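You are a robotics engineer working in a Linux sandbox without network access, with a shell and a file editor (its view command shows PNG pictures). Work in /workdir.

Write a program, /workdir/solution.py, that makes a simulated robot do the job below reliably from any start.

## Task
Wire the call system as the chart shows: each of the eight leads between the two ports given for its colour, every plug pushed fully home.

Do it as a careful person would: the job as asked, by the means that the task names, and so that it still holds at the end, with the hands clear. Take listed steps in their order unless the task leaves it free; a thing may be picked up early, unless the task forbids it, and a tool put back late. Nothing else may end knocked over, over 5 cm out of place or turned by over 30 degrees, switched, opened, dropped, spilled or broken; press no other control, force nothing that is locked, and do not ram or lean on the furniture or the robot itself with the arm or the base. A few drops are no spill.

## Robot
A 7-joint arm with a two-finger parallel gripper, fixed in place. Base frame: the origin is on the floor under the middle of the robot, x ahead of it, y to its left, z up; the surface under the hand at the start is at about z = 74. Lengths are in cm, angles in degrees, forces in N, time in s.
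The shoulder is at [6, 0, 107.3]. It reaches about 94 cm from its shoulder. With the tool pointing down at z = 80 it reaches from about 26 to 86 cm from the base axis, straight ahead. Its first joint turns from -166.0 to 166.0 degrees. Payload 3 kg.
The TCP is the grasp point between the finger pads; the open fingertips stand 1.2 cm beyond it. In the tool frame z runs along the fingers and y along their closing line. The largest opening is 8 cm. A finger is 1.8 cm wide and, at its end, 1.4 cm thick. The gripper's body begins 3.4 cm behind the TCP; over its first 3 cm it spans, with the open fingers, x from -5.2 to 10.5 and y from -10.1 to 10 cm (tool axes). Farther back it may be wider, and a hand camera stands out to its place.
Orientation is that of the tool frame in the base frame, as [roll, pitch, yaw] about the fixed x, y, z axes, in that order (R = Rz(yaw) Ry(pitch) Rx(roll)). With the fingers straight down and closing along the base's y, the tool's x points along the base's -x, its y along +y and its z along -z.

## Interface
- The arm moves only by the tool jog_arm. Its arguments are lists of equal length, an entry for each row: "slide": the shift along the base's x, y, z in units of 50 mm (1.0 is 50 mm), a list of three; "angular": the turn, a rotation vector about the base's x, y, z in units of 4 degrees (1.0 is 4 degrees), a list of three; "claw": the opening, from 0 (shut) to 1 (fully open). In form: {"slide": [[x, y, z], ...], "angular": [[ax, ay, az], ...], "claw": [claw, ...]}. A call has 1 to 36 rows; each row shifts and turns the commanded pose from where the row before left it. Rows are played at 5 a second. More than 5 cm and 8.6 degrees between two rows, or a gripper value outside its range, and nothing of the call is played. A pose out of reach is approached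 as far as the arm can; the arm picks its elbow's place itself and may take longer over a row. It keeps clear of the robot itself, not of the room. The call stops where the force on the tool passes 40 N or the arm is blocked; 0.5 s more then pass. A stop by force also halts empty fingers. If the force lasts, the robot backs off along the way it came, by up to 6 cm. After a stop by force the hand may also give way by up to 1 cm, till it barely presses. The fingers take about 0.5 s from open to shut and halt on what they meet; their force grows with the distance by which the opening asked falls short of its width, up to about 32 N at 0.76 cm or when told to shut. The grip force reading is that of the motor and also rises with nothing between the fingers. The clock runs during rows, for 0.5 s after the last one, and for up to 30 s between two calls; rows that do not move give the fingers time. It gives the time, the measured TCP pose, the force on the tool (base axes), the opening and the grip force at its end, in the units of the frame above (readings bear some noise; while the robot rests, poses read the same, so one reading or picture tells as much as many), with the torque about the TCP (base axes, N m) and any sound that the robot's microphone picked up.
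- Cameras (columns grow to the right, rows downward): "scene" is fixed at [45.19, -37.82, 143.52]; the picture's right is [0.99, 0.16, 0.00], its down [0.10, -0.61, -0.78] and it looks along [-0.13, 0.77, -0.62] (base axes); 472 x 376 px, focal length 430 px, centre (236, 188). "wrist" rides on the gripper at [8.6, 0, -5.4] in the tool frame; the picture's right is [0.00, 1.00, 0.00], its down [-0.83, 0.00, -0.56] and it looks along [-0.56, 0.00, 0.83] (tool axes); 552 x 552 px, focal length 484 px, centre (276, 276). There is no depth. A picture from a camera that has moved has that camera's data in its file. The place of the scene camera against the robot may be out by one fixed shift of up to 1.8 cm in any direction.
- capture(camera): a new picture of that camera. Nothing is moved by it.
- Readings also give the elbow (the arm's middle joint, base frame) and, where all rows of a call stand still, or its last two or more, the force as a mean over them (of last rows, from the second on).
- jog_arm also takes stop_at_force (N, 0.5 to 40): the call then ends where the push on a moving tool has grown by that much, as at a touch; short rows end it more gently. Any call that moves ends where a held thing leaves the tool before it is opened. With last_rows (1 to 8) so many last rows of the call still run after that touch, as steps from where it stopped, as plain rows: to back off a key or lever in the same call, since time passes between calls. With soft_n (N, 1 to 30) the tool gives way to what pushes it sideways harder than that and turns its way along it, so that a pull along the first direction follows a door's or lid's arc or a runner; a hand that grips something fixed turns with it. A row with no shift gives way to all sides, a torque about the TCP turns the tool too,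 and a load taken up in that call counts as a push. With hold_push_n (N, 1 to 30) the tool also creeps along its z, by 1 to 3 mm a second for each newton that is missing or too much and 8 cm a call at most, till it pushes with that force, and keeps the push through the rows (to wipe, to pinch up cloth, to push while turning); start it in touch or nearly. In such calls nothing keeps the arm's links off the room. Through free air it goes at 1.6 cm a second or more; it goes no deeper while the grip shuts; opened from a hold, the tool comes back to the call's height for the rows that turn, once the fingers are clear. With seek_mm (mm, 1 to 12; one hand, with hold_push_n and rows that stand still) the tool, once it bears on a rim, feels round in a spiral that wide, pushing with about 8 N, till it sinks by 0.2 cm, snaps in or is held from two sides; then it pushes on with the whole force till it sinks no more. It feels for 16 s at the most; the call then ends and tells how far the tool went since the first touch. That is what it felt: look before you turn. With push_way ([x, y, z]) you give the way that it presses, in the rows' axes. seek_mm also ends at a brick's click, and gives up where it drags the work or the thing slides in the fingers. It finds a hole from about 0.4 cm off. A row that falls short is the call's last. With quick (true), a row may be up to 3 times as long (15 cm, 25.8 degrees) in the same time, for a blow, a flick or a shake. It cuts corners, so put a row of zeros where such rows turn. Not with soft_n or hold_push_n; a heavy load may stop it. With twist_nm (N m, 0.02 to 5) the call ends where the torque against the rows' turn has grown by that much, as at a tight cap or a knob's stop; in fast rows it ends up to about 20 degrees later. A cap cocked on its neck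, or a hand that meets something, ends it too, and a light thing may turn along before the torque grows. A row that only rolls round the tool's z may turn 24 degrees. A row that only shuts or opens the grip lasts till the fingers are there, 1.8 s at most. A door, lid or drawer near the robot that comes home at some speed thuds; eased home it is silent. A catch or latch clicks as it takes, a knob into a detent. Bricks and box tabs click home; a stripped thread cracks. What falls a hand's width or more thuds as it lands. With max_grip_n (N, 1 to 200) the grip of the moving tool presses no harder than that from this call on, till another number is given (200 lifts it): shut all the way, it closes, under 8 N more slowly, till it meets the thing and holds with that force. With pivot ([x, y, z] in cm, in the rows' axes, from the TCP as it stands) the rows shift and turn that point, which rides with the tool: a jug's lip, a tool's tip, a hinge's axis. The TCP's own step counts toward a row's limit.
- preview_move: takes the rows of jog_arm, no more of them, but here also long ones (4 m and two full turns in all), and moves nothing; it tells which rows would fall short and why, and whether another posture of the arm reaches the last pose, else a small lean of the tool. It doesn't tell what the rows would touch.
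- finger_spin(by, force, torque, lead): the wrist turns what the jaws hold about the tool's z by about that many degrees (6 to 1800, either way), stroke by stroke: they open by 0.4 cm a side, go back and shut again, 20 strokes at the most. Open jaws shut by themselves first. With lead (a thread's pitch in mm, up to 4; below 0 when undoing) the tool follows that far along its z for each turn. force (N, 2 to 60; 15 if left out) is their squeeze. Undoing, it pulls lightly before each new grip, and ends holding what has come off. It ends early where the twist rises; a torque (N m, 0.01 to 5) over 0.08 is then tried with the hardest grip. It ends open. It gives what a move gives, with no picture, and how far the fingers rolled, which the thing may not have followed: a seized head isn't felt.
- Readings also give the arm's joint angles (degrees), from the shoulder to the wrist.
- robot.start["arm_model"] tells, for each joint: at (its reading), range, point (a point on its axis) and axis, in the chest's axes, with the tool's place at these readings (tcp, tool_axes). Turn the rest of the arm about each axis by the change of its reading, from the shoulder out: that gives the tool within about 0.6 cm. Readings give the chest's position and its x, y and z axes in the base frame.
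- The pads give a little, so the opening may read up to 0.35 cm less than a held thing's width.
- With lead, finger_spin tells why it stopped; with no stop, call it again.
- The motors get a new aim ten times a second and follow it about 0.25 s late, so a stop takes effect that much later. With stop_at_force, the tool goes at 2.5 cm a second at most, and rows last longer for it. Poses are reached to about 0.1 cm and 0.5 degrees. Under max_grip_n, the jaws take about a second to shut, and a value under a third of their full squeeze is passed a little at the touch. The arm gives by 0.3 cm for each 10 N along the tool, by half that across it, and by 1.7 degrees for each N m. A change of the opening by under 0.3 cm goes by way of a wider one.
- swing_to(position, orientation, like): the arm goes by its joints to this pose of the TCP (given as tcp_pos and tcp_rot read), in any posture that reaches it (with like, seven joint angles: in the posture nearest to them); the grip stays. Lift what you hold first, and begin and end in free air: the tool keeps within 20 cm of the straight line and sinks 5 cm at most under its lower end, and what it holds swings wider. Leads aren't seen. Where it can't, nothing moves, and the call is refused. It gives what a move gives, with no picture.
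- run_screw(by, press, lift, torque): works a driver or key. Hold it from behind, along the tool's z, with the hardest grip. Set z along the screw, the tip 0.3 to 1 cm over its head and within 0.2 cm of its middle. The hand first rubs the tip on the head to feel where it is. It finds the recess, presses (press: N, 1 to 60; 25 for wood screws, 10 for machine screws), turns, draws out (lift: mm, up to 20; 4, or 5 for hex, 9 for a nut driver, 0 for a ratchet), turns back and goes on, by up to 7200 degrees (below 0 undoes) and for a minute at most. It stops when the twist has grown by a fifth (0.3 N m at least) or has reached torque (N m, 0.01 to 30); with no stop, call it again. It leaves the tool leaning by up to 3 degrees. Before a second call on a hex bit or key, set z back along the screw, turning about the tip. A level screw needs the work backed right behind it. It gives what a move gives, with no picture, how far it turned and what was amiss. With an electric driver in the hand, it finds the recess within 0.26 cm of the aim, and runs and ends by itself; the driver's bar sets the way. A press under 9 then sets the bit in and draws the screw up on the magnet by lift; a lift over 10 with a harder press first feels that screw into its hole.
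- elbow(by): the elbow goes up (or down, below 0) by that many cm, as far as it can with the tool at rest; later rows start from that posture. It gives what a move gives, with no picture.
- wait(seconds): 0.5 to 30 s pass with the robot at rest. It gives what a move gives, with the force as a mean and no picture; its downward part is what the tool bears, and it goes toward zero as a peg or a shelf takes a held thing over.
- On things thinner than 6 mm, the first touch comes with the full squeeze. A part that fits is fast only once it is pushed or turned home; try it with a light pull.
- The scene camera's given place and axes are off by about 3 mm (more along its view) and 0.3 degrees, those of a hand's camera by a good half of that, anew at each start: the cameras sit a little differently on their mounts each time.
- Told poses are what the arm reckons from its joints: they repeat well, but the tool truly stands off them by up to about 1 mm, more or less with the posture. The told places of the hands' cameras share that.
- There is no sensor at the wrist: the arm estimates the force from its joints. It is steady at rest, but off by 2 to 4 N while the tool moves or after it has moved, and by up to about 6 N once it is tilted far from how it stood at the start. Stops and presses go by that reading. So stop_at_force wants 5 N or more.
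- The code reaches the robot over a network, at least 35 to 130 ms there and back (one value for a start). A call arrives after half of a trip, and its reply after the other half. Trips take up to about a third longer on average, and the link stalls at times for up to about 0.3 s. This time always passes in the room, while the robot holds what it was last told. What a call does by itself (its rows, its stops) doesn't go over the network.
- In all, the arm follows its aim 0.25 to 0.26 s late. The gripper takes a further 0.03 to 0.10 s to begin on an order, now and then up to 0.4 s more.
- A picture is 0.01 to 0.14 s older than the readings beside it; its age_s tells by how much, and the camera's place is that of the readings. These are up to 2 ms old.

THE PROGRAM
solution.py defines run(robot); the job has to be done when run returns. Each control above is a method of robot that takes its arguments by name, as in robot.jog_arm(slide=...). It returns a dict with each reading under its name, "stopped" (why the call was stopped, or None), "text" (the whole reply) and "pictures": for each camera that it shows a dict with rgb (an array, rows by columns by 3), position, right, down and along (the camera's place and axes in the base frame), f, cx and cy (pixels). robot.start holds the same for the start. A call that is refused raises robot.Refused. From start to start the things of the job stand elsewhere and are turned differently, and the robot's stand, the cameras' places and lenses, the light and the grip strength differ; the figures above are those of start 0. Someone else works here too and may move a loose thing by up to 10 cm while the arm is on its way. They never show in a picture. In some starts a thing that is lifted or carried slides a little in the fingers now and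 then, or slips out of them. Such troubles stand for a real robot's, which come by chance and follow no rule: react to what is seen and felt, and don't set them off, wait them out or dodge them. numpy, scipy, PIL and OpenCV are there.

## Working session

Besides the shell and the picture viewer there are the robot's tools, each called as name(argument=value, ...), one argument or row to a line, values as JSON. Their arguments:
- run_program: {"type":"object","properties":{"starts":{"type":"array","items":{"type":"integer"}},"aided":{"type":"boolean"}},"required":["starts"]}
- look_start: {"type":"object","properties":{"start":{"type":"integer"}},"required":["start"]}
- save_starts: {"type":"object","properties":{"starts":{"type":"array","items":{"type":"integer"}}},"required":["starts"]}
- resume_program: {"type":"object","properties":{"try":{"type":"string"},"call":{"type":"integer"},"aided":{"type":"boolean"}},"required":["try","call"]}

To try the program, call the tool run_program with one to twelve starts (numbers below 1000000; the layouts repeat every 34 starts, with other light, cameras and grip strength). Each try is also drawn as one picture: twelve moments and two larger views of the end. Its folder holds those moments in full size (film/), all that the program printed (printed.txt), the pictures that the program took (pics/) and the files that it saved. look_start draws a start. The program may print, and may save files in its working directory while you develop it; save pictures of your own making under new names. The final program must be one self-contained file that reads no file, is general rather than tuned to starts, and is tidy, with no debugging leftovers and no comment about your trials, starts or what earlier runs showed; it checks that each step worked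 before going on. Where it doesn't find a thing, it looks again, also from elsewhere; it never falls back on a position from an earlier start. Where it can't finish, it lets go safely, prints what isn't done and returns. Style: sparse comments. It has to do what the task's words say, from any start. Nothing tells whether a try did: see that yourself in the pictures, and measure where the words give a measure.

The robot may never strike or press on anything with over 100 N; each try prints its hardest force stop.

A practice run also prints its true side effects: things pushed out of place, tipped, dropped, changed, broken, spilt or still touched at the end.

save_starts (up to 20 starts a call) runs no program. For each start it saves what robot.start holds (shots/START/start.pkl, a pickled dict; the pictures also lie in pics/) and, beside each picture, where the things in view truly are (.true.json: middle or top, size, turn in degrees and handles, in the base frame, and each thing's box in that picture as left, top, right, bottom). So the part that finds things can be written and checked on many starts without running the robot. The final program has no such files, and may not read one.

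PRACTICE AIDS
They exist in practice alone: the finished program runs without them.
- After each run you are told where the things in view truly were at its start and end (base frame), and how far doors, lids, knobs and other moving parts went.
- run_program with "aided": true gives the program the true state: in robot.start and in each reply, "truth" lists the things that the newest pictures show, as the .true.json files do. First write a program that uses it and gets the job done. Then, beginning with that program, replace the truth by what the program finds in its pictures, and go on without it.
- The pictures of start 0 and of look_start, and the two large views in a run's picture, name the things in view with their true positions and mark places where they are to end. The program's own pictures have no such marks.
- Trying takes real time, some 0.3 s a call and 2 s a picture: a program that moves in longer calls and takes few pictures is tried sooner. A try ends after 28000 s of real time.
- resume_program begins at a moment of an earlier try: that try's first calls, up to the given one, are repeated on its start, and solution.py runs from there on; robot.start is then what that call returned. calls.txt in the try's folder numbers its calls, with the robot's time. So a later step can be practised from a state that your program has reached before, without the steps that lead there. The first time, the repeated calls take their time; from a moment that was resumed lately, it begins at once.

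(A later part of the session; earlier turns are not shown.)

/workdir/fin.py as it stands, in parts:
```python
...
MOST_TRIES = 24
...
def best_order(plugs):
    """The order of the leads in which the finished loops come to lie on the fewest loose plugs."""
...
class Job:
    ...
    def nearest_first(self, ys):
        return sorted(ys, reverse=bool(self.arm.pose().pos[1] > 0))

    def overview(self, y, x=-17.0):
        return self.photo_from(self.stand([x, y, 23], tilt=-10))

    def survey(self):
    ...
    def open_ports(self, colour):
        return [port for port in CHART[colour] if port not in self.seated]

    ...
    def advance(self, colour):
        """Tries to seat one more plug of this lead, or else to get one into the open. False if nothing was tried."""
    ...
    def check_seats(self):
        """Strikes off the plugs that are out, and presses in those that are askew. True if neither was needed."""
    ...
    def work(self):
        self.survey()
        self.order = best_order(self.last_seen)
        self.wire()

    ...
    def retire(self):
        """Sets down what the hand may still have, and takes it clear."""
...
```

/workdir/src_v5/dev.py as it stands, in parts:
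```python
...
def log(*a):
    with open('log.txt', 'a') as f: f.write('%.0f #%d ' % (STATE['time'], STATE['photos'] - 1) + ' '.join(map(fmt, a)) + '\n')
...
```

```bash
cd /workdir && sed -n 860,1334p fin.py
```

```text
        pictures = [self.robot.start['pictures']['scene']]
        for attempt in range(4):
            if attempt:
                pictures = self.look_round()
            _, frame = find_rack(pictures)
            if frame is None:
                continue
            arm.frame = frame
            arm.move(Pose(np.r_[arm.pose().pos[:2], max(arm.pose().pos[2], 23)], arm.pose().axes))
            wide = [self.overview(y) for y in self.nearest_first([-36, -12, 12, 36])]
            score, frame = find_rack(wide)
            if score > 1.8 and self.measure_rack(frame, attempt):
                sights = [self.sight(picture) for picture in wide]
                for colour in COLOURS:
                    self.last_seen[colour] = self.plugs_in(sights, colour)
                return
        raise Unfinished('the rack was not found')

    def look_round(self):
        self.arm.frame = BASE
        return [self.photo_from(Pose(turn(yaw) @ [45, 0, 0] + (TABLE + 34) * UP, turn(yaw)))
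                for yaw in self.nearest_first(range(-75, 76, 30))]

    def measure_rack(self, frame, attempt):
        arm = self.arm
        arm.frame = frame
        stands = [(-8, y, 13, 0) for y in self.nearest_first([(u0 + u1) / 2 for u0, u1, _, _ in UNITS])]
        side = np.sign(stands[-1][1])
        stands += [(-7, side * 6, 12, -side * 28), (-7, -side * 3, 12, side * 28)]
        close = [self.photo_from(self.stand([x, y + 0.7 * attempt, z - attempt], yaw), rest=3)
                 for x, y, z, yaw in stands]
        fingers = [self.photo_from(self.stand([x, y, TRAVEL]), gap=4.8) for x, y in ((-20, 3), (-22, -1), (-19, -4))]
        gap, pads = arm.reply['finger_gap'], find_pads(fingers)
        for reach in (1.8, 0.4):
            sightings = [(p, found) for p in close if (found := find_ports(View(p, frame, self.mount), reach))]
            if len({name for _, found in sightings for name in found}) < 10:
                return False
            frame, self.mount, misfit = calibrate(frame, sightings, pads, gap)
        arm.frame, self.table = frame, table_colour(close)
        return misfit < 2

    def open_ports(self, colour):
        return [port for port in CHART[colour] if port not in self.seated]

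    def plugs_in(self, sights, colour):
        """The loose plugs of a colour that the sights show, left one first."""
        heights = [0.6, 1.5, 2.4] if len(sights) > 1 else [0.6]
        ys = [sight.pos[1] for sight in sights]
        span = np.clip([min(ys) - 24, max(ys) + 24], 1 - TABLE_END, TABLE_END)
        plugs = find_plugs(sights, colour, (TABLE_FRONT, -0.5), span, heights)
        plugs = [p for p in plugs if sum(np.linalg.norm(p.pos - place) < 1.5 for place in self.mirages) < 2]
        return sorted(plugs[:len(self.open_ports(colour))], key=lambda p: -p.pos[1])

    def find(self, colour):
        """Looks where the lead was last seen, then along the whole table."""
        wanted, last = len(self.open_ports(colour)), self.last_seen[colour]
        y = np.clip(np.mean([p.pos[1] for p in last] or [PORTS[port][1] for port in CHART[colour]]), -42, 42)
        self.wide, plugs = [], []
        self.straighten()
        along = sorted(range(-44, 45, 22), key=lambda u: abs(u - y))
        for u, x in [(y, -17), (y - 10, -23), (y + 10, -21)] + [(u, -23) for u in along]:
            self.wide.append(self.sight(self.overview(np.clip(u, -44, 44), x)))
            plugs = self.plugs_in(self.wide, colour)
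            if len(plugs) == wanted and min(p.quality for p in plugs) > 0.65 or plugs and len(self.wide) >= 3:
                break
        self.last_seen[colour] = plugs or last
        return plugs

    def look_at(self, place):
        x, y, _ = place
        side = 1 if self.arm.pose().pos[1] > y else -1
        stands = [self.viewpoint(place, [x - 10, y + s * 6, 15], -s * 14, 0) for s in (side, -side)]
        stands.append(self.viewpoint(place, [x - 3.5, y, 16.5], 0, -8))
        return [self.sight(self.photo_from(pose)) for pose in stands]

    def inspect(self, guess):
        """Looks at a plug from three sides. Gives its pose, or None, and the sights."""
        sights = self.look_at(guess.pos)
        plugs = plugs_round(sights, guess.colour, guess.pos, 4)
        if guess.pos[2] == PORT_Z:
            plugs += [p for p in [fit_plug(sights, guess, np.array([1, 0.1, 0.1, 2, 2, 2]))] if p.quality > 0.4]
        if not plugs:
            self.mirages.append(guess.pos)
            return None, sights
        plug = max(plugs, key=lambda p: p.quality - 0.2 * np.linalg.norm(p.pos[:2] - guess.pos[:2]))
        if plug.pos[2] < plug.kind.height / 2 + 0.15 and abs(plug.pitch) < 7:
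            plug = Plug(plug.colour, [*plug.pos[:2], plug.kind.height / 2, plug.yaw, 0, plug.roll], plug.quality)
        return plug, sights

    def obstacles(self, sights, plug, middle):
        """All that lies round a place, but for this plug, as balls."""
        balls = clutter(sights, middle, [plug])
        thick = balls[(balls[:, 3] > 0.33) & (np.linalg.norm(balls[:, :2] - middle[:2], axis=1) < 6), 4]
        others = [p for i, colour in enumerate(COLOURS) if np.sum(thick == i) > 60 and self.open_ports(colour)
                  for p in plugs_round(sights, colour, middle, 7) if np.linalg.norm(p.pos - plug.pos) > 0.9]
        balls = clutter(sights, middle, [plug] + [p for p in others if p.quality > 0.6]) if others else balls
        within = (abs((balls[:, :3] - plug.pos) @ plug.axes) < np.array(plug.kind[:3]) / 2).all(1)
        return np.concatenate([balls[~within]] + [p.shell() for p in others]
                              + [seat(colour, port).shell(2.6) for port, colour in self.seated.items()])

    def free_spot(self, colour, port, axes, heading, behind, height, depth):
        """The hand's pose that leaves a plug in the open; the plug is so far ahead of the hand, along that heading."""
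        start, earlier = self.arm.pose().pos, self.spots[colour]
        x, y = np.meshgrid(np.arange(TABLE_FRONT, 0, 0.25), np.arange(-50, 50, 0.25), indexing='ij')
        floor = np.stack([x, y, 0 * x + 0.5], -1)
        labels = np.array([s.sample(s.label, floor, HIDDEN, cv2.INTER_NEAREST) for s in self.wide])
        own = (labels == COLOURS.index(colour)).any(0)
        foreign = np.where((labels == HIDDEN).all(0), 0.25, (labels < EMPTY).any(0) & ~own)
        busy, ahead = blur(foreign + 0.5 * own, 7), behind * turn(heading)[:2, 0]
        cost = (15 * busy + 5 * np.roll(busy, (4 * ahead).round().astype(int), (0, 1)) + 0.03 * abs(x + 12)
                + 0.015 * abs(y - PORTS[port][1]) + 0.02 * abs(y - start[1])
                + sum(1.5 * np.exp(-((x - u) ** 2 + (y - v) ** 2) / 25) for u, v, _ in earlier))
        anchors = [seat(colour, name).at(-2.6) for name in CHART[colour] if name in self.seated]
        cost += 0.25 * np.clip(x + depth + 3 * len(anchors), 0, None)
        cost += sum(0.3 * np.clip(7 - (y - anchor[1]) * np.sign(heading), 0, None) for anchor in anchors)
        if start[2] < 5:
            # Dragged low, the fingers should pull rather than push, and not catch a lead, least of all a plugged one.
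            fixed = np.isin(labels, [COLOURS.index(c) for c in self.seated.values()]).any(0)
            traps = blur(foreign + fixed * np.where(own, 0.7, 2.5), 2)
            way = np.stack([x, y]) - (ahead + start[:2])[:, None, None]
            origin = (start[:2] - [x[0, 0], y[0, 0]])[:, None, None]
            crossed = np.mean([map_coordinates(traps, 4 * (origin + t * way), order=0)
                               for t in np.linspace(0.2, 1.1, 25)], 0)
            cost += (crossed + 0.03) * np.hypot(*way) + 0.2 * np.clip(way[0] + 2 + behind / 2, 0, None)
        cost[(x < ahead[0] - 29) | (x > -8)] = np.inf
        x, y, cost = x[::4, ::4].ravel(), y[::4, ::4].ravel(), cost[::4, ::4].ravel()
        for i in np.argsort(cost)[:np.isfinite(cost).sum()]:
            pose = Pose(np.r_[[x[i], y[i]] - ahead, height], axes)
            if (all(np.linalg.norm(pose.pos - a) + behind < CABLE - 6 for a in anchors) and self.arm.reaches(pose, 3)
                    and self.arm.cramp(shifted(pose, back=4)) < 1 and self.planner.allows(shifted(pose, [1, 0, 0]), 3)):
                return pose
        return Pose(np.r_[start[:2], height], self.arm.pose().axes)

    # -------- handling

    def leans(self, port):
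        """Leans of the hand with which it can reach into this port."""
        at = np.array([-1.2, PORTS[port][1], PORT_Z + 1])
        least = next((lean for lean in range(6, 25, 2) if self.arm.reaches(Pose(at, turn(0, lean)), 1.2)), 24)
        return [least, least + 7, least + 14]

    def let_go(self, gap):
        """Opens the fingers and rises, toward the rack, so that a loop round them goes slack and falls off."""
        arm = self.arm
        arm.grip(gap)
        for attempt in range(6):
            clear = shifted(arm.pose(), back=np.clip(TRAVEL - arm.pose().pos[2], 0, 2.8))
            x, y, z = clear.pos
            ahead = np.clip(-7 - x, 0, 7)
            rise = [self.stand([x + ahead, y, height], *angles(clear.axes)) for height in (min(z + 7, CLEAR), CLEAR)]
            if arm.feel(clear, *rise, force=8):
                return
            if not arm.reply['stopped'] and arm.pose().pos[2] > 7:
                return self.straighten(swing=True)
            pull = arm.frame.axes.T @ arm.reply['contact_force']
            if arm.pose().pos[2] > 7:
                arm.feel(shifted(arm.pose(), np.clip(0.5 * pull, -3, 3) * [1, 1, 0]), gap=(0.3, 3)[attempt % 2])

    def take(self, hold, least, most, force=200):
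        """Goes to a hold and shuts the fingers. True if what they have is as thick as expected."""
        arm = self.arm
        above, held = shifted(hold.entry, back=4.5), -1
        if (arm.move(self.stand(above.pos, *angles(above.axes)), above, gap=0.3, rest=2)
                and arm.feel(hold.entry, hold.hover, rest=1)):
            arm.grip(hold.gap)
            arm.feel(hold.pose, rest=1)
            if np.linalg.norm(arm.pose().pos - hold.pose.pos) < 0.35:
                held = arm.grip(0, force)
        if not least < held < most:
            self.planner.failures.append(hold.pose.pos)
            self.let_go(hold.gap if held >= 0 else arm.gap)
        return least < held < most

    def lay_down(self, colour, port, skew, tilt, behind, height, gap, depth=9):
        """Lowers what is held while drawing it back. The plug comes to face the rack, turned from a plugged twin."""
        arm = self.arm
        heading = sum(25 * np.sign(PORTS[port][1] - PORTS[name][1]) for name in CHART[colour] if name in self.seated)
        axes = turn(np.clip(heading + skew, -60, 60), tilt)
        start, end = arm.pose().pos, self.free_spot(colour, port, axes, heading, behind, height, depth)
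        self.spots[colour].append(end.pos + behind * turn(heading)[:, 0])
        if not arm.feel(shifted(end, [1, 0, start[2] - height]), shifted(end, 0.5 * UP), force=6, step=0.35):
            pos, axes = arm.pose()
            way = start[:2] - pos[:2]
            end = Pose(np.r_[pos[:2] + 2 * way / max(np.linalg.norm(way), 2), height], axes)
        arm.feel(end, force=10)
        self.let_go(gap)
        return end.pos + behind * turn(heading)[:, 0]

    def plan_tow(self, plug, sights):
        best = NO_HOLD
        for length in (3.5, 10):
            if best.cost > 1:
                middle = trace(sights, plug, length)[0][-1]
                sights = sights + self.look_at(middle)
                line, seen = trace(sights, plug, length + 5)
                hold = self.planner.pinch(plug, line, seen, self.obstacles(sights, plug, middle), middle)
                best = hold if hold.cost < best.cost else best
        return best

    def tow(self, plug, hold, port):
        """Draws a plug into the open by its cable, and gives its new place."""
        if not self.take(hold, 0.2, 0.8, force=7.5):
            return plug.pos
        self.tows[plug.colour] += 1
        (heading, behind), (yaw, tilt) = hold.detail, angles(hold.pose.axes)
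        self.arm.feel(shifted(self.arm.pose(), 0.8 * UP - 0.8 * turn(heading)[:, 0] * (abs(heading) < 90)))
        return self.lay_down(plug.colour, port, wrap(yaw - heading), tilt, behind, lowest(hold.pose.axes) + 0.15, 2.8)

    def lift_out(self, colour, port, lean):
        """Lifts a whole lead out from among the others by the held plug, and lowers it on top of them in a loop."""
        middle = np.mean([PORTS[name][1] for name in CHART[colour]])
        side = np.sign(middle - PORTS[port][1])
        way = [(-12, 0, 30), (-14, 7, CABLE + 13), (-14, 7, CABLE + 1), (-23, 4, 27), (-24, -2, 14)]
        self.arm.feel(*(self.stand([x, middle + side * y, z], 0, lean) for x, y, z in way), force=9)
        self.lifted.add(colour)
        self.last_seen[colour] = []

    def take_seated(self, port, off=np.zeros(3)):
        """Grips a plug that is in its port, with its rear end so far off its place. Gives the hold, or None."""
        colour = self.seated.pop(port)
        plug, width = Plug(colour, seat(colour, port).pose + [min(off[0], 0), 0, 0, 0, 0, 0]), kind_of(colour).width
        hold = self.planner.grip(plug, self.obstacles(self.look_at(plug.pos), plug, plug.pos), self.leans(port))
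        held = hold.cost < 2 and self.take(hold._replace(gap=hold.gap + 1.5 * abs(off[1])), width - 0.17, width + 0.1)
        self.seated[port] = colour
        return hold if held else None

    def press_home(self, port, off):
        """Squares up a plug that a tug has left askew in its port, and presses it in again."""
        arm = self.arm
        self.pressed.append(port)
        if self.take_seated(port, off):
            arm.move(shifted(arm.pose(), -0.7 * off[2] * UP), rest=1)
            arm.jog([np.zeros(6)] * 8, hold_push_n=16, push_way=arm.frame.axes[:, 0].tolist())
            arm.take_stock()
            self.let_go(kind_of(self.seated[port]).width + 1.1)

    def pull_out(self, colour, port):
        """Takes a plug out of its port again and lays it well back. True if that was done."""
        arm, kind = self.arm, kind_of(colour)
        self.wide = [self.sight(self.overview(np.clip(PORTS[port][1] + y, -44, 44), -21)) for y in (-10, 10)]
        hold = self.take_seated(port)
        if hold is None:
            return False
        del self.seated[port]
        arm.feel(shifted(arm.pose(), [-kind.tip - 1.5, 0, 0]), force=35, step=0.3)
        arm.heard('pop')
        arm.feel(shifted(arm.pose(), [-4, 0, 2]), force=8)
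        if len(self.open_ports(colour)) == 2:
            self.lift_out(colour, port, hold.detail)
        height = hold.pose.pos[2] - PORT_Z + kind.height / 2 + 0.3
        place = self.lay_down(colour, port, 0, hold.detail, 0.5, height, kind.width + 1.1, depth=18)
        self.last_seen[colour].append(Plug(colour, [*place, 0, 0, 0]))
        self.order.sort(key=lambda other: other == colour)
        return True

    def push_home(self, home, kind):
        """With the tip before its port, feels for the hole and pushes till the plug snaps in."""
        arm = self.arm
        arm.heard('snap')
        arm.jog([np.zeros(6)] * 4, hold_push_n=16, seek_mm=4, push_way=arm.frame.axes[:, 0].tolist())
        arm.take_stock()
        snapped = arm.heard('snap')
        for _ in range(2):
            if not snapped and home.pos[0] - arm.pose().pos[0] < kind.tip - 0.1:
                arm.move(shifted(arm.aim_in_frame(), [0.5, 0, 0]), step=0.25, rest=1)
                snapped = arm.heard('snap')
        arm.take_stock()
        return snapped

    def way_out(self, plug, hold, balls):
        """Poses that draw a held plug from under what lies on its nose, and off the rack."""
        length, width, height, tip, _ = plug.kind
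        nose, aside = length / 2 + tip, (hold.entry.pos - hold.hover.pos) @ plug.axes[:, 1]
        x, y, z = ((balls[:, :3] - plug.pos) @ plug.axes).T
        over = x[(x > 0) & (x < nose) & (abs(y - aside) < width / 2 + 0.2) & (z > height / 2 - 0.2)]
        back = max(nose + 0.5 - over.min() if len(over) > 10 else 0, plug.at(nose)[0] + 1, 0)
        drawn = shifted(self.arm.pose(), -back * turn(plug.yaw)[:, 0])
        return drawn, shifted(drawn, aside * plug.axes[:, 1] + 1.2 * UP)

    def flatten(self, plug, hold):
        """Turns flat a plug that is caught by two corners, by pressing it on the table in a light grip."""
        arm = self.arm
        arm.grip(hold.gap)
        arm.feel(shifted(hold.pose, 0.4 * UP))
        arm.grip(0, force=3)
        arm.feel(shifted(hold.pose, -0.3 * UP), force=9, step=0.15, rest=1)
        arm.grip(0)
        return Plug(plug.colour, [*plug.pos[:2], max(plug.pos[2] - 0.3, plug.kind.height / 2), plug.yaw, plug.pitch, 0])

    def carry(self, way, home, kind, all_the_way):
        """Lifts a plug over the other leads to its port's lane, or on to the port; after a snag, by a lower way."""
        arm, (x, y, _) = self.arm, way[-1].pos
        lifted = Pose(np.array([x - 1.5, y, min(7 + 0.25 * abs(home.pos[1] - y), 13.5)]), way[-1].axes)
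        lifted = shifted(lifted, [arm.cramp(lifted), 0, 0])
        across = Pose(np.array([np.clip(lifted.pos[0], -13, -8), home.pos[1], max(lifted.pos[2], 8)]), home.axes)
        ready = shifted(home, [-kind.tip - 1.5, 0, 1])
        approach = [shifted(home, [-4.5, 0, 3.5]), ready] if all_the_way else []
        if arm.feel(*way, lifted, across, *approach, rest=2, force=10):
            return True
        if not all_the_way or arm.reply['finger_gap'] < kind.width - 0.25:
            return False
        (x, y, _), axes = arm.pose()
        low = shifted(home, [-6, 0, 1.3])
        return arm.feel(Pose(np.array([min(x, low.pos[0]), y, low.pos[2]]), axes), low, ready, rest=2, force=10)

    def plug_in(self, plug, hold, port, balls):
        """Takes a plug to its port. If it doesn't go in, gives the place where it was left."""
        arm, kind, lean = self.arm, plug.kind, hold.detail
        if not self.take(hold, kind.height - 0.17, kind.width + (0.3 if kind.outline[1] else 0.1)):
            return plug.pos
        if arm.reply['finger_gap'] > kind.width + 0.06:
            plug = self.flatten(plug, hold)
        # The fingers turn the plug into line and centre it. One that isn't flat is only laid down before its port.
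        (pos, axes), thickness = arm.pose(), arm.reply['finger_gap']
        held, flat = (plug.pos - pos) @ axes * [1, 0, 1], -0.17 < thickness - kind.width < 0.1
        home = Pose(seat(plug.colour, port).pos - turn(0, lean) @ held, turn(0, lean))
        carried = thickness > 0.8 and self.carry(self.way_out(plug, hold, balls), home, kind, flat)
        if arm.reply['finger_gap'] < (kind.width if flat else kind.height) - 0.25:
            self.let_go(hold.gap)
            return arm.pose().pos
        if carried and flat:
            arm.move(shifted(home, [-kind.tip - 0.8, 0, 0]), shifted(home, [-kind.tip - 0.5, 0, 0]), step=1, rest=1)
            if self.push_home(home, kind):
                self.seated[port] = plug.colour
                self.let_go(kind.width + 1.1)
                return None
            clear = shifted(arm.pose(), [-kind.tip - 1.5, 0, 0])
            arm.move(clear, shifted(clear, [-2, 0, 3.5]), step=0.8)
        height = home.pos[2] - PORT_Z + kind.height / 2 + (0.3 if flat else 1.6)
        return self.lay_down(plug.colour, port, 0, lean, 0.5, height, kind.width + 1.1)

    def pair_up(self, colour, plugs):
        """The plugs with their ports, in the order in which to take them."""
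        ports = self.open_ports(colour)
        if len(plugs) < len(ports):
            nearest = [(p, min(ports, key=lambda port: abs(PORTS[port][1] - p.pos[1]))) for p in plugs]
            return nearest + [(seat(colour, port), port) for port in ports]

        def risk(pair):
            """The other plug should stay well off the rack, and not get the cable hung or carried over it."""
            (plug, port), other = pair, next((p for p in plugs if p is not pair[0]), pair[0])
            y = PORTS[port][1]
            beyond = (y - other.pos[1]) * np.sign(other.pos[1] - plug.pos[1])
            return other.pos[0] + 0.06 * abs(y - plug.pos[1]) + 2 * ramp(beyond, -4, -2) + 3 * ramp(beyond, 0, 4)

        return sorted(zip(plugs, ports), key=risk)

    def blocker(self, plug, balls):
        """The port to free for a hemmed-in plug: its twin's at first, later that of the lead which holds it down."""
        near = balls[np.linalg.norm(balls[:, :2] - plug.pos[:2], axis=1) < 2.2, 4]
        blame = {colour: np.sum(near == i) for i, colour in enumerate(COLOURS)}
        blame[plug.colour] = 30 if plug.colour in self.lifted and plug.pos[0] < -6 else np.inf
        return max((port for port, colour in self.seated.items() if blame[colour] >= 30), default=None,
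                   key=lambda port: (blame[self.seated[port]], -abs(PORTS[port][1] - plug.pos[1])))

    def options(self, colour):
        """What may be done with the loose plugs of a lead."""
        found, moves = [], []
        for guess, port in self.pair_up(colour, self.find(colour)):
            plug, sights = self.inspect(guess)
            if plug is None or any(np.linalg.norm(plug.pos - other.pos) < 0.9 for other, *_ in found):
                continue
            balls = self.obstacles(sights, plug, plug.pos)
            hold = self.planner.grip(plug, balls, self.leans(port))
            # A plug near the rack is hard to get away once its twin is in.
            delay = sum(ramp(other.pos[0], -6, -4) for other, *_ in found)
            found.append((plug, port, sights, delay))
            action = partial(self.plug_in, plug, hold, port, balls)
            moves.append(Move(hold.cost + delay, action, False, guess, self.blocker(plug, balls)))
            if hold.cost < 0.8:
                break
        for (plug, port, sights, delay), direct in zip(found, list(moves)):
            if min(move.cost for move in moves) > 1.0:
                hold = self.plan_tow(plug, sights)
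                cost = hold.cost + delay + 0.3 + 0.25 * self.tows[colour]
                moves.append(direct._replace(cost=cost, action=partial(self.tow, plug, hold, port), is_tow=True))
        return moves

    def advance(self, colour):
        """Tries to seat one more plug of this lead, or else to get one into the open. False if nothing was tried."""
        limit = 1.2 + 0.4 * self.setbacks[colour]
        self.tries[colour] += 1
        self.setbacks[colour] += 1
        twin = next((port for port in CHART[colour] if port in self.seated), None)
        move = min(self.options(colour), key=lambda move: move.cost, default=Move(np.inf, None, True, None, twin))
        towed_enough = move.is_tow and self.tows[colour] >= (2 if move.blocker == twin else 3)
        if move.blocker and (towed_enough or move.cost > limit and self.setbacks[colour] > 2):
            if self.pull_out(self.seated[move.blocker], move.blocker):
                self.setbacks[colour] = 1
            self.tows[colour] = 0
        elif move.cost > limit:
            return False
        else:
            place = move.action()
            others = [p for p in self.last_seen[colour] if p is not move.guess]
            self.last_seen[colour] = others + ([] if place is None else [Plug(colour, [*place, 0, 0, 0])])
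            if place is None:
                self.tows[colour] = self.setbacks[colour] = 0
        if self.arm.heard('pop'):
            self.check_seats()
        return True

    def seatings(self):
        """For each plug that isn't seen to be home: how far its rear end is off its place, or None if it is out."""
        bare = [box_corners((-3, -0.25), (y - 1.6, y + 1.6), (PORT_Z + 0.5,)) for _, y in PORTS.values()]

        @cache
        def look(x, y):
            pose = self.viewpoint([-1.4, y, PORT_Z], [x, y, PORT_Z + 13], 0, -10)
            return Sight(self.photo_from(pose), self.arm.frame, self.mount, self.table, bare)

        self.straighten()
        faults = {}
        for y, port in self.nearest_first([(PORTS[port][1], port) for port in self.seated]):
            home, mark = seat(self.seated[port], port), y // 5 * 5
            for stands in ([(-3.4, mark), (-3.4, mark + 5)], [(-4.5, y - 3), (-4.5, y + 3)]):
                plug = fit_plug([look(*stand) for stand in stands], home, np.array([1, 0.3, 0.3, 10, 10, 3]))
                off = plug.at(-plug.kind.length / 2) - home.at(-plug.kind.length / 2)
                if plug.quality > 0.55 and off[0] > -0.25 and np.hypot(*off[1:]) < 0.3:
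                    break
            else:
                faults[port] = off if plug.quality > 0.45 and off[0] > -0.8 and np.hypot(*off[1:]) < 1.2 else None
        return faults

    def check_seats(self):
        """Strikes off the plugs that are out, and presses in those that are askew. True if neither was needed."""
        faults = self.seatings()
        self.askew = [port for port, off in faults.items() if off is not None]
        to_press = [port for port in self.askew if self.pressed.count(port) < 2]
        for port in set(faults) - set(self.askew):
            colour = self.seated.pop(port)
            self.last_seen[colour].append(seat(colour, port))
        for port in to_press:
            self.press_home(port, faults[port])
        return len(faults) == len(self.askew) and not to_press

    def work(self):
        self.survey()
        self.order = best_order(self.last_seen)
        self.wire()

    def wire(self):
        for _ in range(8):
            while waiting := [c for c in self.order if self.open_ports(c) and self.tries[c] < MOST_TRIES]:
                for colour in waiting:
                    for _ in range(8):
                        if not (self.open_ports(colour) and self.advance(colour)):
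                            break
            if self.check_seats():
                break

    def retire(self):
        """Sets down what the hand may still have, and takes it clear."""
        arm = self.arm
        if arm.frame is BASE:
            return
        if arm.gap == 0:
            x, y, _ = arm.pose().pos
            arm.feel(Pose(np.array([min(x, -7), y, 2.2]), arm.pose().axes), force=6)
        if arm.pose().pos[2] < TRAVEL - 1 or arm.gap == 0:
            self.let_go(3)
        arm.move(self.stand([-17, np.clip(arm.pose().pos[1], -35, 35), 25]))


def run(robot):
    job = Job(robot)
    try:
        job.work()
    except Exception as trouble:
        print('Stopped:', trouble)
    job.retire()
    missing = [f'{colour} plug in {port}' for colour in CHART for port in job.open_ports(colour)]
    print('Not done: ' + ', '.join(missing) if missing else 'All eight leads are plugged in.')
    if job.askew:
        print('Pressed home, but still a little askew:', ', '.join(job.askew))
```

```bash
cd /workdir && cp -r src src_v6 && tail -5 src/p3_arm.py && head -5 src/p4_job.py && grep -n "def work" -A22 src/p4_job.py && cat src/dev.py && grep -n "DBG" src/p*.py | wc -l
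cat > unused.py <<'E'
import ast,sys,re,collections
t=open(sys.argv[1]).read(); tr=ast.parse(t)
names=collections.Counter(re.findall(r'[A-Za-z_]\w*',t))
for n in ast.walk(tr):
    if isinstance(n,(ast.Import,ast.ImportFrom)):
        for a in n.names:
            k=a.asname or a.name
            if names[k]<2: print('import',k)
    if isinstance(n,(ast.FunctionDef,ast.ClassDef)) and names[n.name]<2: print('def',n.name)
    if isinstance(n,ast.Name) and isinstance(n.ctx,ast.Store) and names[n.id]<2: print('name',n.id)
    if isinstance(n,ast.Attribute) and isinstance(n.ctx,ast.Store) and len(re.findall(r'\.'+n.attr+r'\b',t))<2: print('attr',n.attr)
for f in ast.walk(tr):
    if isinstance(f,ast.FunctionDef):
        st={n.id for n in ast.walk(f) if isinstance(n,ast.Name) and isinstance(n.ctx,ast.Store)}|{a.arg for a in f.args.args}
        ld={n.id for n in ast.walk(f) if isinstance(n,ast.Name) and isinstance(n.ctx,ast.Load)}
        u=st-ld-{'_','self'}
        if u: print(f.name,u)
E
python3 unused.py fin.py
```

```text
                rise = level + lowest(axes) - line[i, 2]
                pose = Pose(line[i] + axes[:, 2] * rise / axes[2, 2] + axes[:, 0] * tilt / 45, axes)
                gap = 2 * (abs((stretch - pose.pos) @ axes[:, 1]).max() + 0.25 + room)
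                options.append((cost, pose, gap, line[i, 2] + 0.7, (heading, plug.kind.length / 2 + BOOT + i / 2)))
        return self.choose(options, np.r_[balls[~own], plug.shell(0)])
# ---------------------------------------------------------------- the job

TRAVEL, CLEAR = 10.0, 21.0
MOST_TRIES = 24
# Something to do with the plug that was seen at guess; blocker is the port to free when such moves lead nowhere.
560:    def work(self):
561-        self.survey()
562-        self.order = best_order(self.last_seen)
563-        self.wire()
564-
565-    def wire(self):
566-        log('order', self.order)  #DBG
567-        for _ in range(8):
568-            while waiting := [c for c in self.order if self.open_ports(c) and self.tries[c] < MOST_TRIES]:
569-                for colour in waiting:
570-                    for _ in range(8):
571-                        if not (self.open_ports(colour) and self.advance(colour)):
572-                            break
573-            if self.check_seats():
574-                break
575-        for y in self.nearest_first([-30, 0, 30]):  #DBG
576-            self.overview(y)  #DBG
577-
578-    def retire(self):
579-        """Sets down what the hand may still have, and takes it clear."""
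580-        arm = self.arm
581-        if arm.frame is BASE:
582-            return


import pickle, traceback, time
EVENTS, STATE = [], dict(photos=0, time=0, truth=[])
def fmt(x):
    if isinstance(x, np.ndarray): return '[' + ' '.join('%.2f' % v for v in x.ravel()) + ']'
    if isinstance(x, (float, np.floating)): return '%.2f' % x
    if isinstance(x, (list, tuple)): return '(' + ' '.join(map(fmt, x)) + ')'
    return str(x)
def log(*a):
    with open('log.txt', 'a') as f: f.write('%.0f #%d ' % (STATE['time'], STATE['photos'] - 1) + ' '.join(map(fmt, a)) + '\n')
def event(name, *a):
    EVENTS.append((name, STATE['photos'] - 1, a)); pickle.dump(EVENTS, open('events.pkl', 'wb'))
def log_move(arm, options):
    r = arm.reply; STATE['time'] = r['time']
    if 'out of reach' in r['text']: log('  !reach', arm.pose().pos)
    if (r['stopped'] and 'seek_mm' not in options) or (r.get('heard') and 'snap' not in str(r['heard'])):
        log('  !move', arm.pose().pos, r.get('heard'), r['contact_force'], r['stopped'])
def log_photo(reply):
    STATE['photos'] += 1; STATE['truth'] = reply.get('truth', [])
    if reply.get('heard'): log('  !heard', reply['heard'])
def truths(job, colour):
    fr = job.arm.frame
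    return [(fr.from_base(t['centre']), wrap(t['yaw'] + 90 - fr.yaw), t['tilt']) for t in STATE['truth'] if t['name'].startswith(colour + ' plug')]
def truth_near(job, colour, pos):
    t = truths(job, colour)
    return ('truth', min(t, key=lambda t: np.linalg.norm(t[0] - pos))) if t else ''
def log_held(job, colour, held):
    pos, axes = job.arm.pose(); t = truth_near(job, colour, pos)
    log('held', held, job.arm.reply['finger_gap'], *(['true in hand', (t[1][0] - pos) @ axes, t[1][1:]] if t else []))
def plain(h): return None if h.pose is None else (h.cost, tuple(h.pose), h.gap, tuple(h.hover), tuple(h.entry), h.detail)
def log_pinch(plug, p, line, seen, middle):
    event('pinch', plug.colour, plug.pose, line, seen, plain(p), middle)
    log('pinch', p.cost, *([p.pose.pos, angles(p.pose.axes), 'gap', p.gap, 'head/behind', p.detail, 'entry', (p.entry.pos - p.hover.pos)[:2]] if p.pose else [seen]))
def log_grip(plug, grip):
    event('grip', plain(grip))
    if grip.pose is None: log('grip none'); return
    log('grip', grip.cost, 'rel', (grip.pose.pos - plug.pos) @ plug.axes, 'skew', wrap(angles(grip.pose.axes)[0] - plug.yaw), 'gap', grip.gap, 'lean', grip.detail, 'entry', (grip.entry.pos - grip.hover.pos)[:2])
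_run = run
def run(robot):
    try: _run(robot)
    except Exception:
        log(traceback.format_exc()); print(traceback.format_exc()[-200:])
42
def run
```

```bash
cd /workdir && python3 - <<'E'
p='src/p4_job.py'; t=open(p).read()
a=t.index("    def work(self):"); b=t.index("    def retire(self):")
t=t[:a]+'''    def work_on(self, colour):
        for _ in range(8):
            if not (self.open_ports(colour) and self.advance(colour)):
                return

    def wire(self):
        self.order = best_order(self.last_seen)
        log('order', self.order)  #DBG
        for _ in range(8):
            while waiting := [c for c in self.order if self.open_ports(c) and self.tries[c] < MOST_TRIES]:
                for colour in waiting:
                    self.work_on(colour)
            if self.check_seats():
                break
        for y in self.nearest_first([-30, 0, 30]):  #DBG
            self.overview(y)  #DBG

'''+t[b:]
t=t.replace("        job.work()\n","        job.survey()\n        job.wire()\n")
open(p,'w').write(t)
p='src/p3_arm.py'; t=open(p).read().rstrip('\n')+'\n\n\n'; open(p,'w').write(t)
E
sed -n '/^def run/,$p' src/p4_job.py; python3 build.py final fin.py; python3 build.py dev; python3 -c "import solution, fin"; grep -n -B3 -A1 "^# ------" fin.py
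```

```text
def run(robot):
    job = Job(robot)
    try:
        job.survey()
        job.wire()
    except Exception as trouble:
        log(traceback.format_exc())  #DBG
        print('Stopped:', trouble)
    job.retire()
    missing = [f'{colour} plug in {port}' for colour in CHART for port in job.open_ports(colour)]
    print('Not done: ' + ', '.join(missing) if missing else 'All eight leads are plugged in.')
    if job.askew:
        print('Pressed home, but still a little askew:', ', '.join(job.askew))
107-        return cv2.remap(image, pixels[..., 0], pixels[..., 1], how, borderValue=(outside,) * 4)
108-
109-
110:# ---------------------------------------------------------------- finding the rack
111-
--
233-    return *unpack(p), np.percentile(np.linalg.norm(port_errors(p), axis=1), 75)
234-
235-
236:# ---------------------------------------------------------------- seeing the leads
237-
--
516-    return np.concatenate(balls)
517-
518-
519:# ---------------------------------------------------------------- the arm and its hand
520-
--
675-    return np.sum(stays * np.maximum(0.6 * under, 2 * between) + solid * np.maximum(under, between)) / 45
676-
677-
678:# ---------------------------------------------------------------- choosing a hold
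679-
--
771-        return self.choose(options, np.r_[balls[~own], plug.shell(0)])
772-
773-
774:# ---------------------------------------------------------------- the job
775-
```

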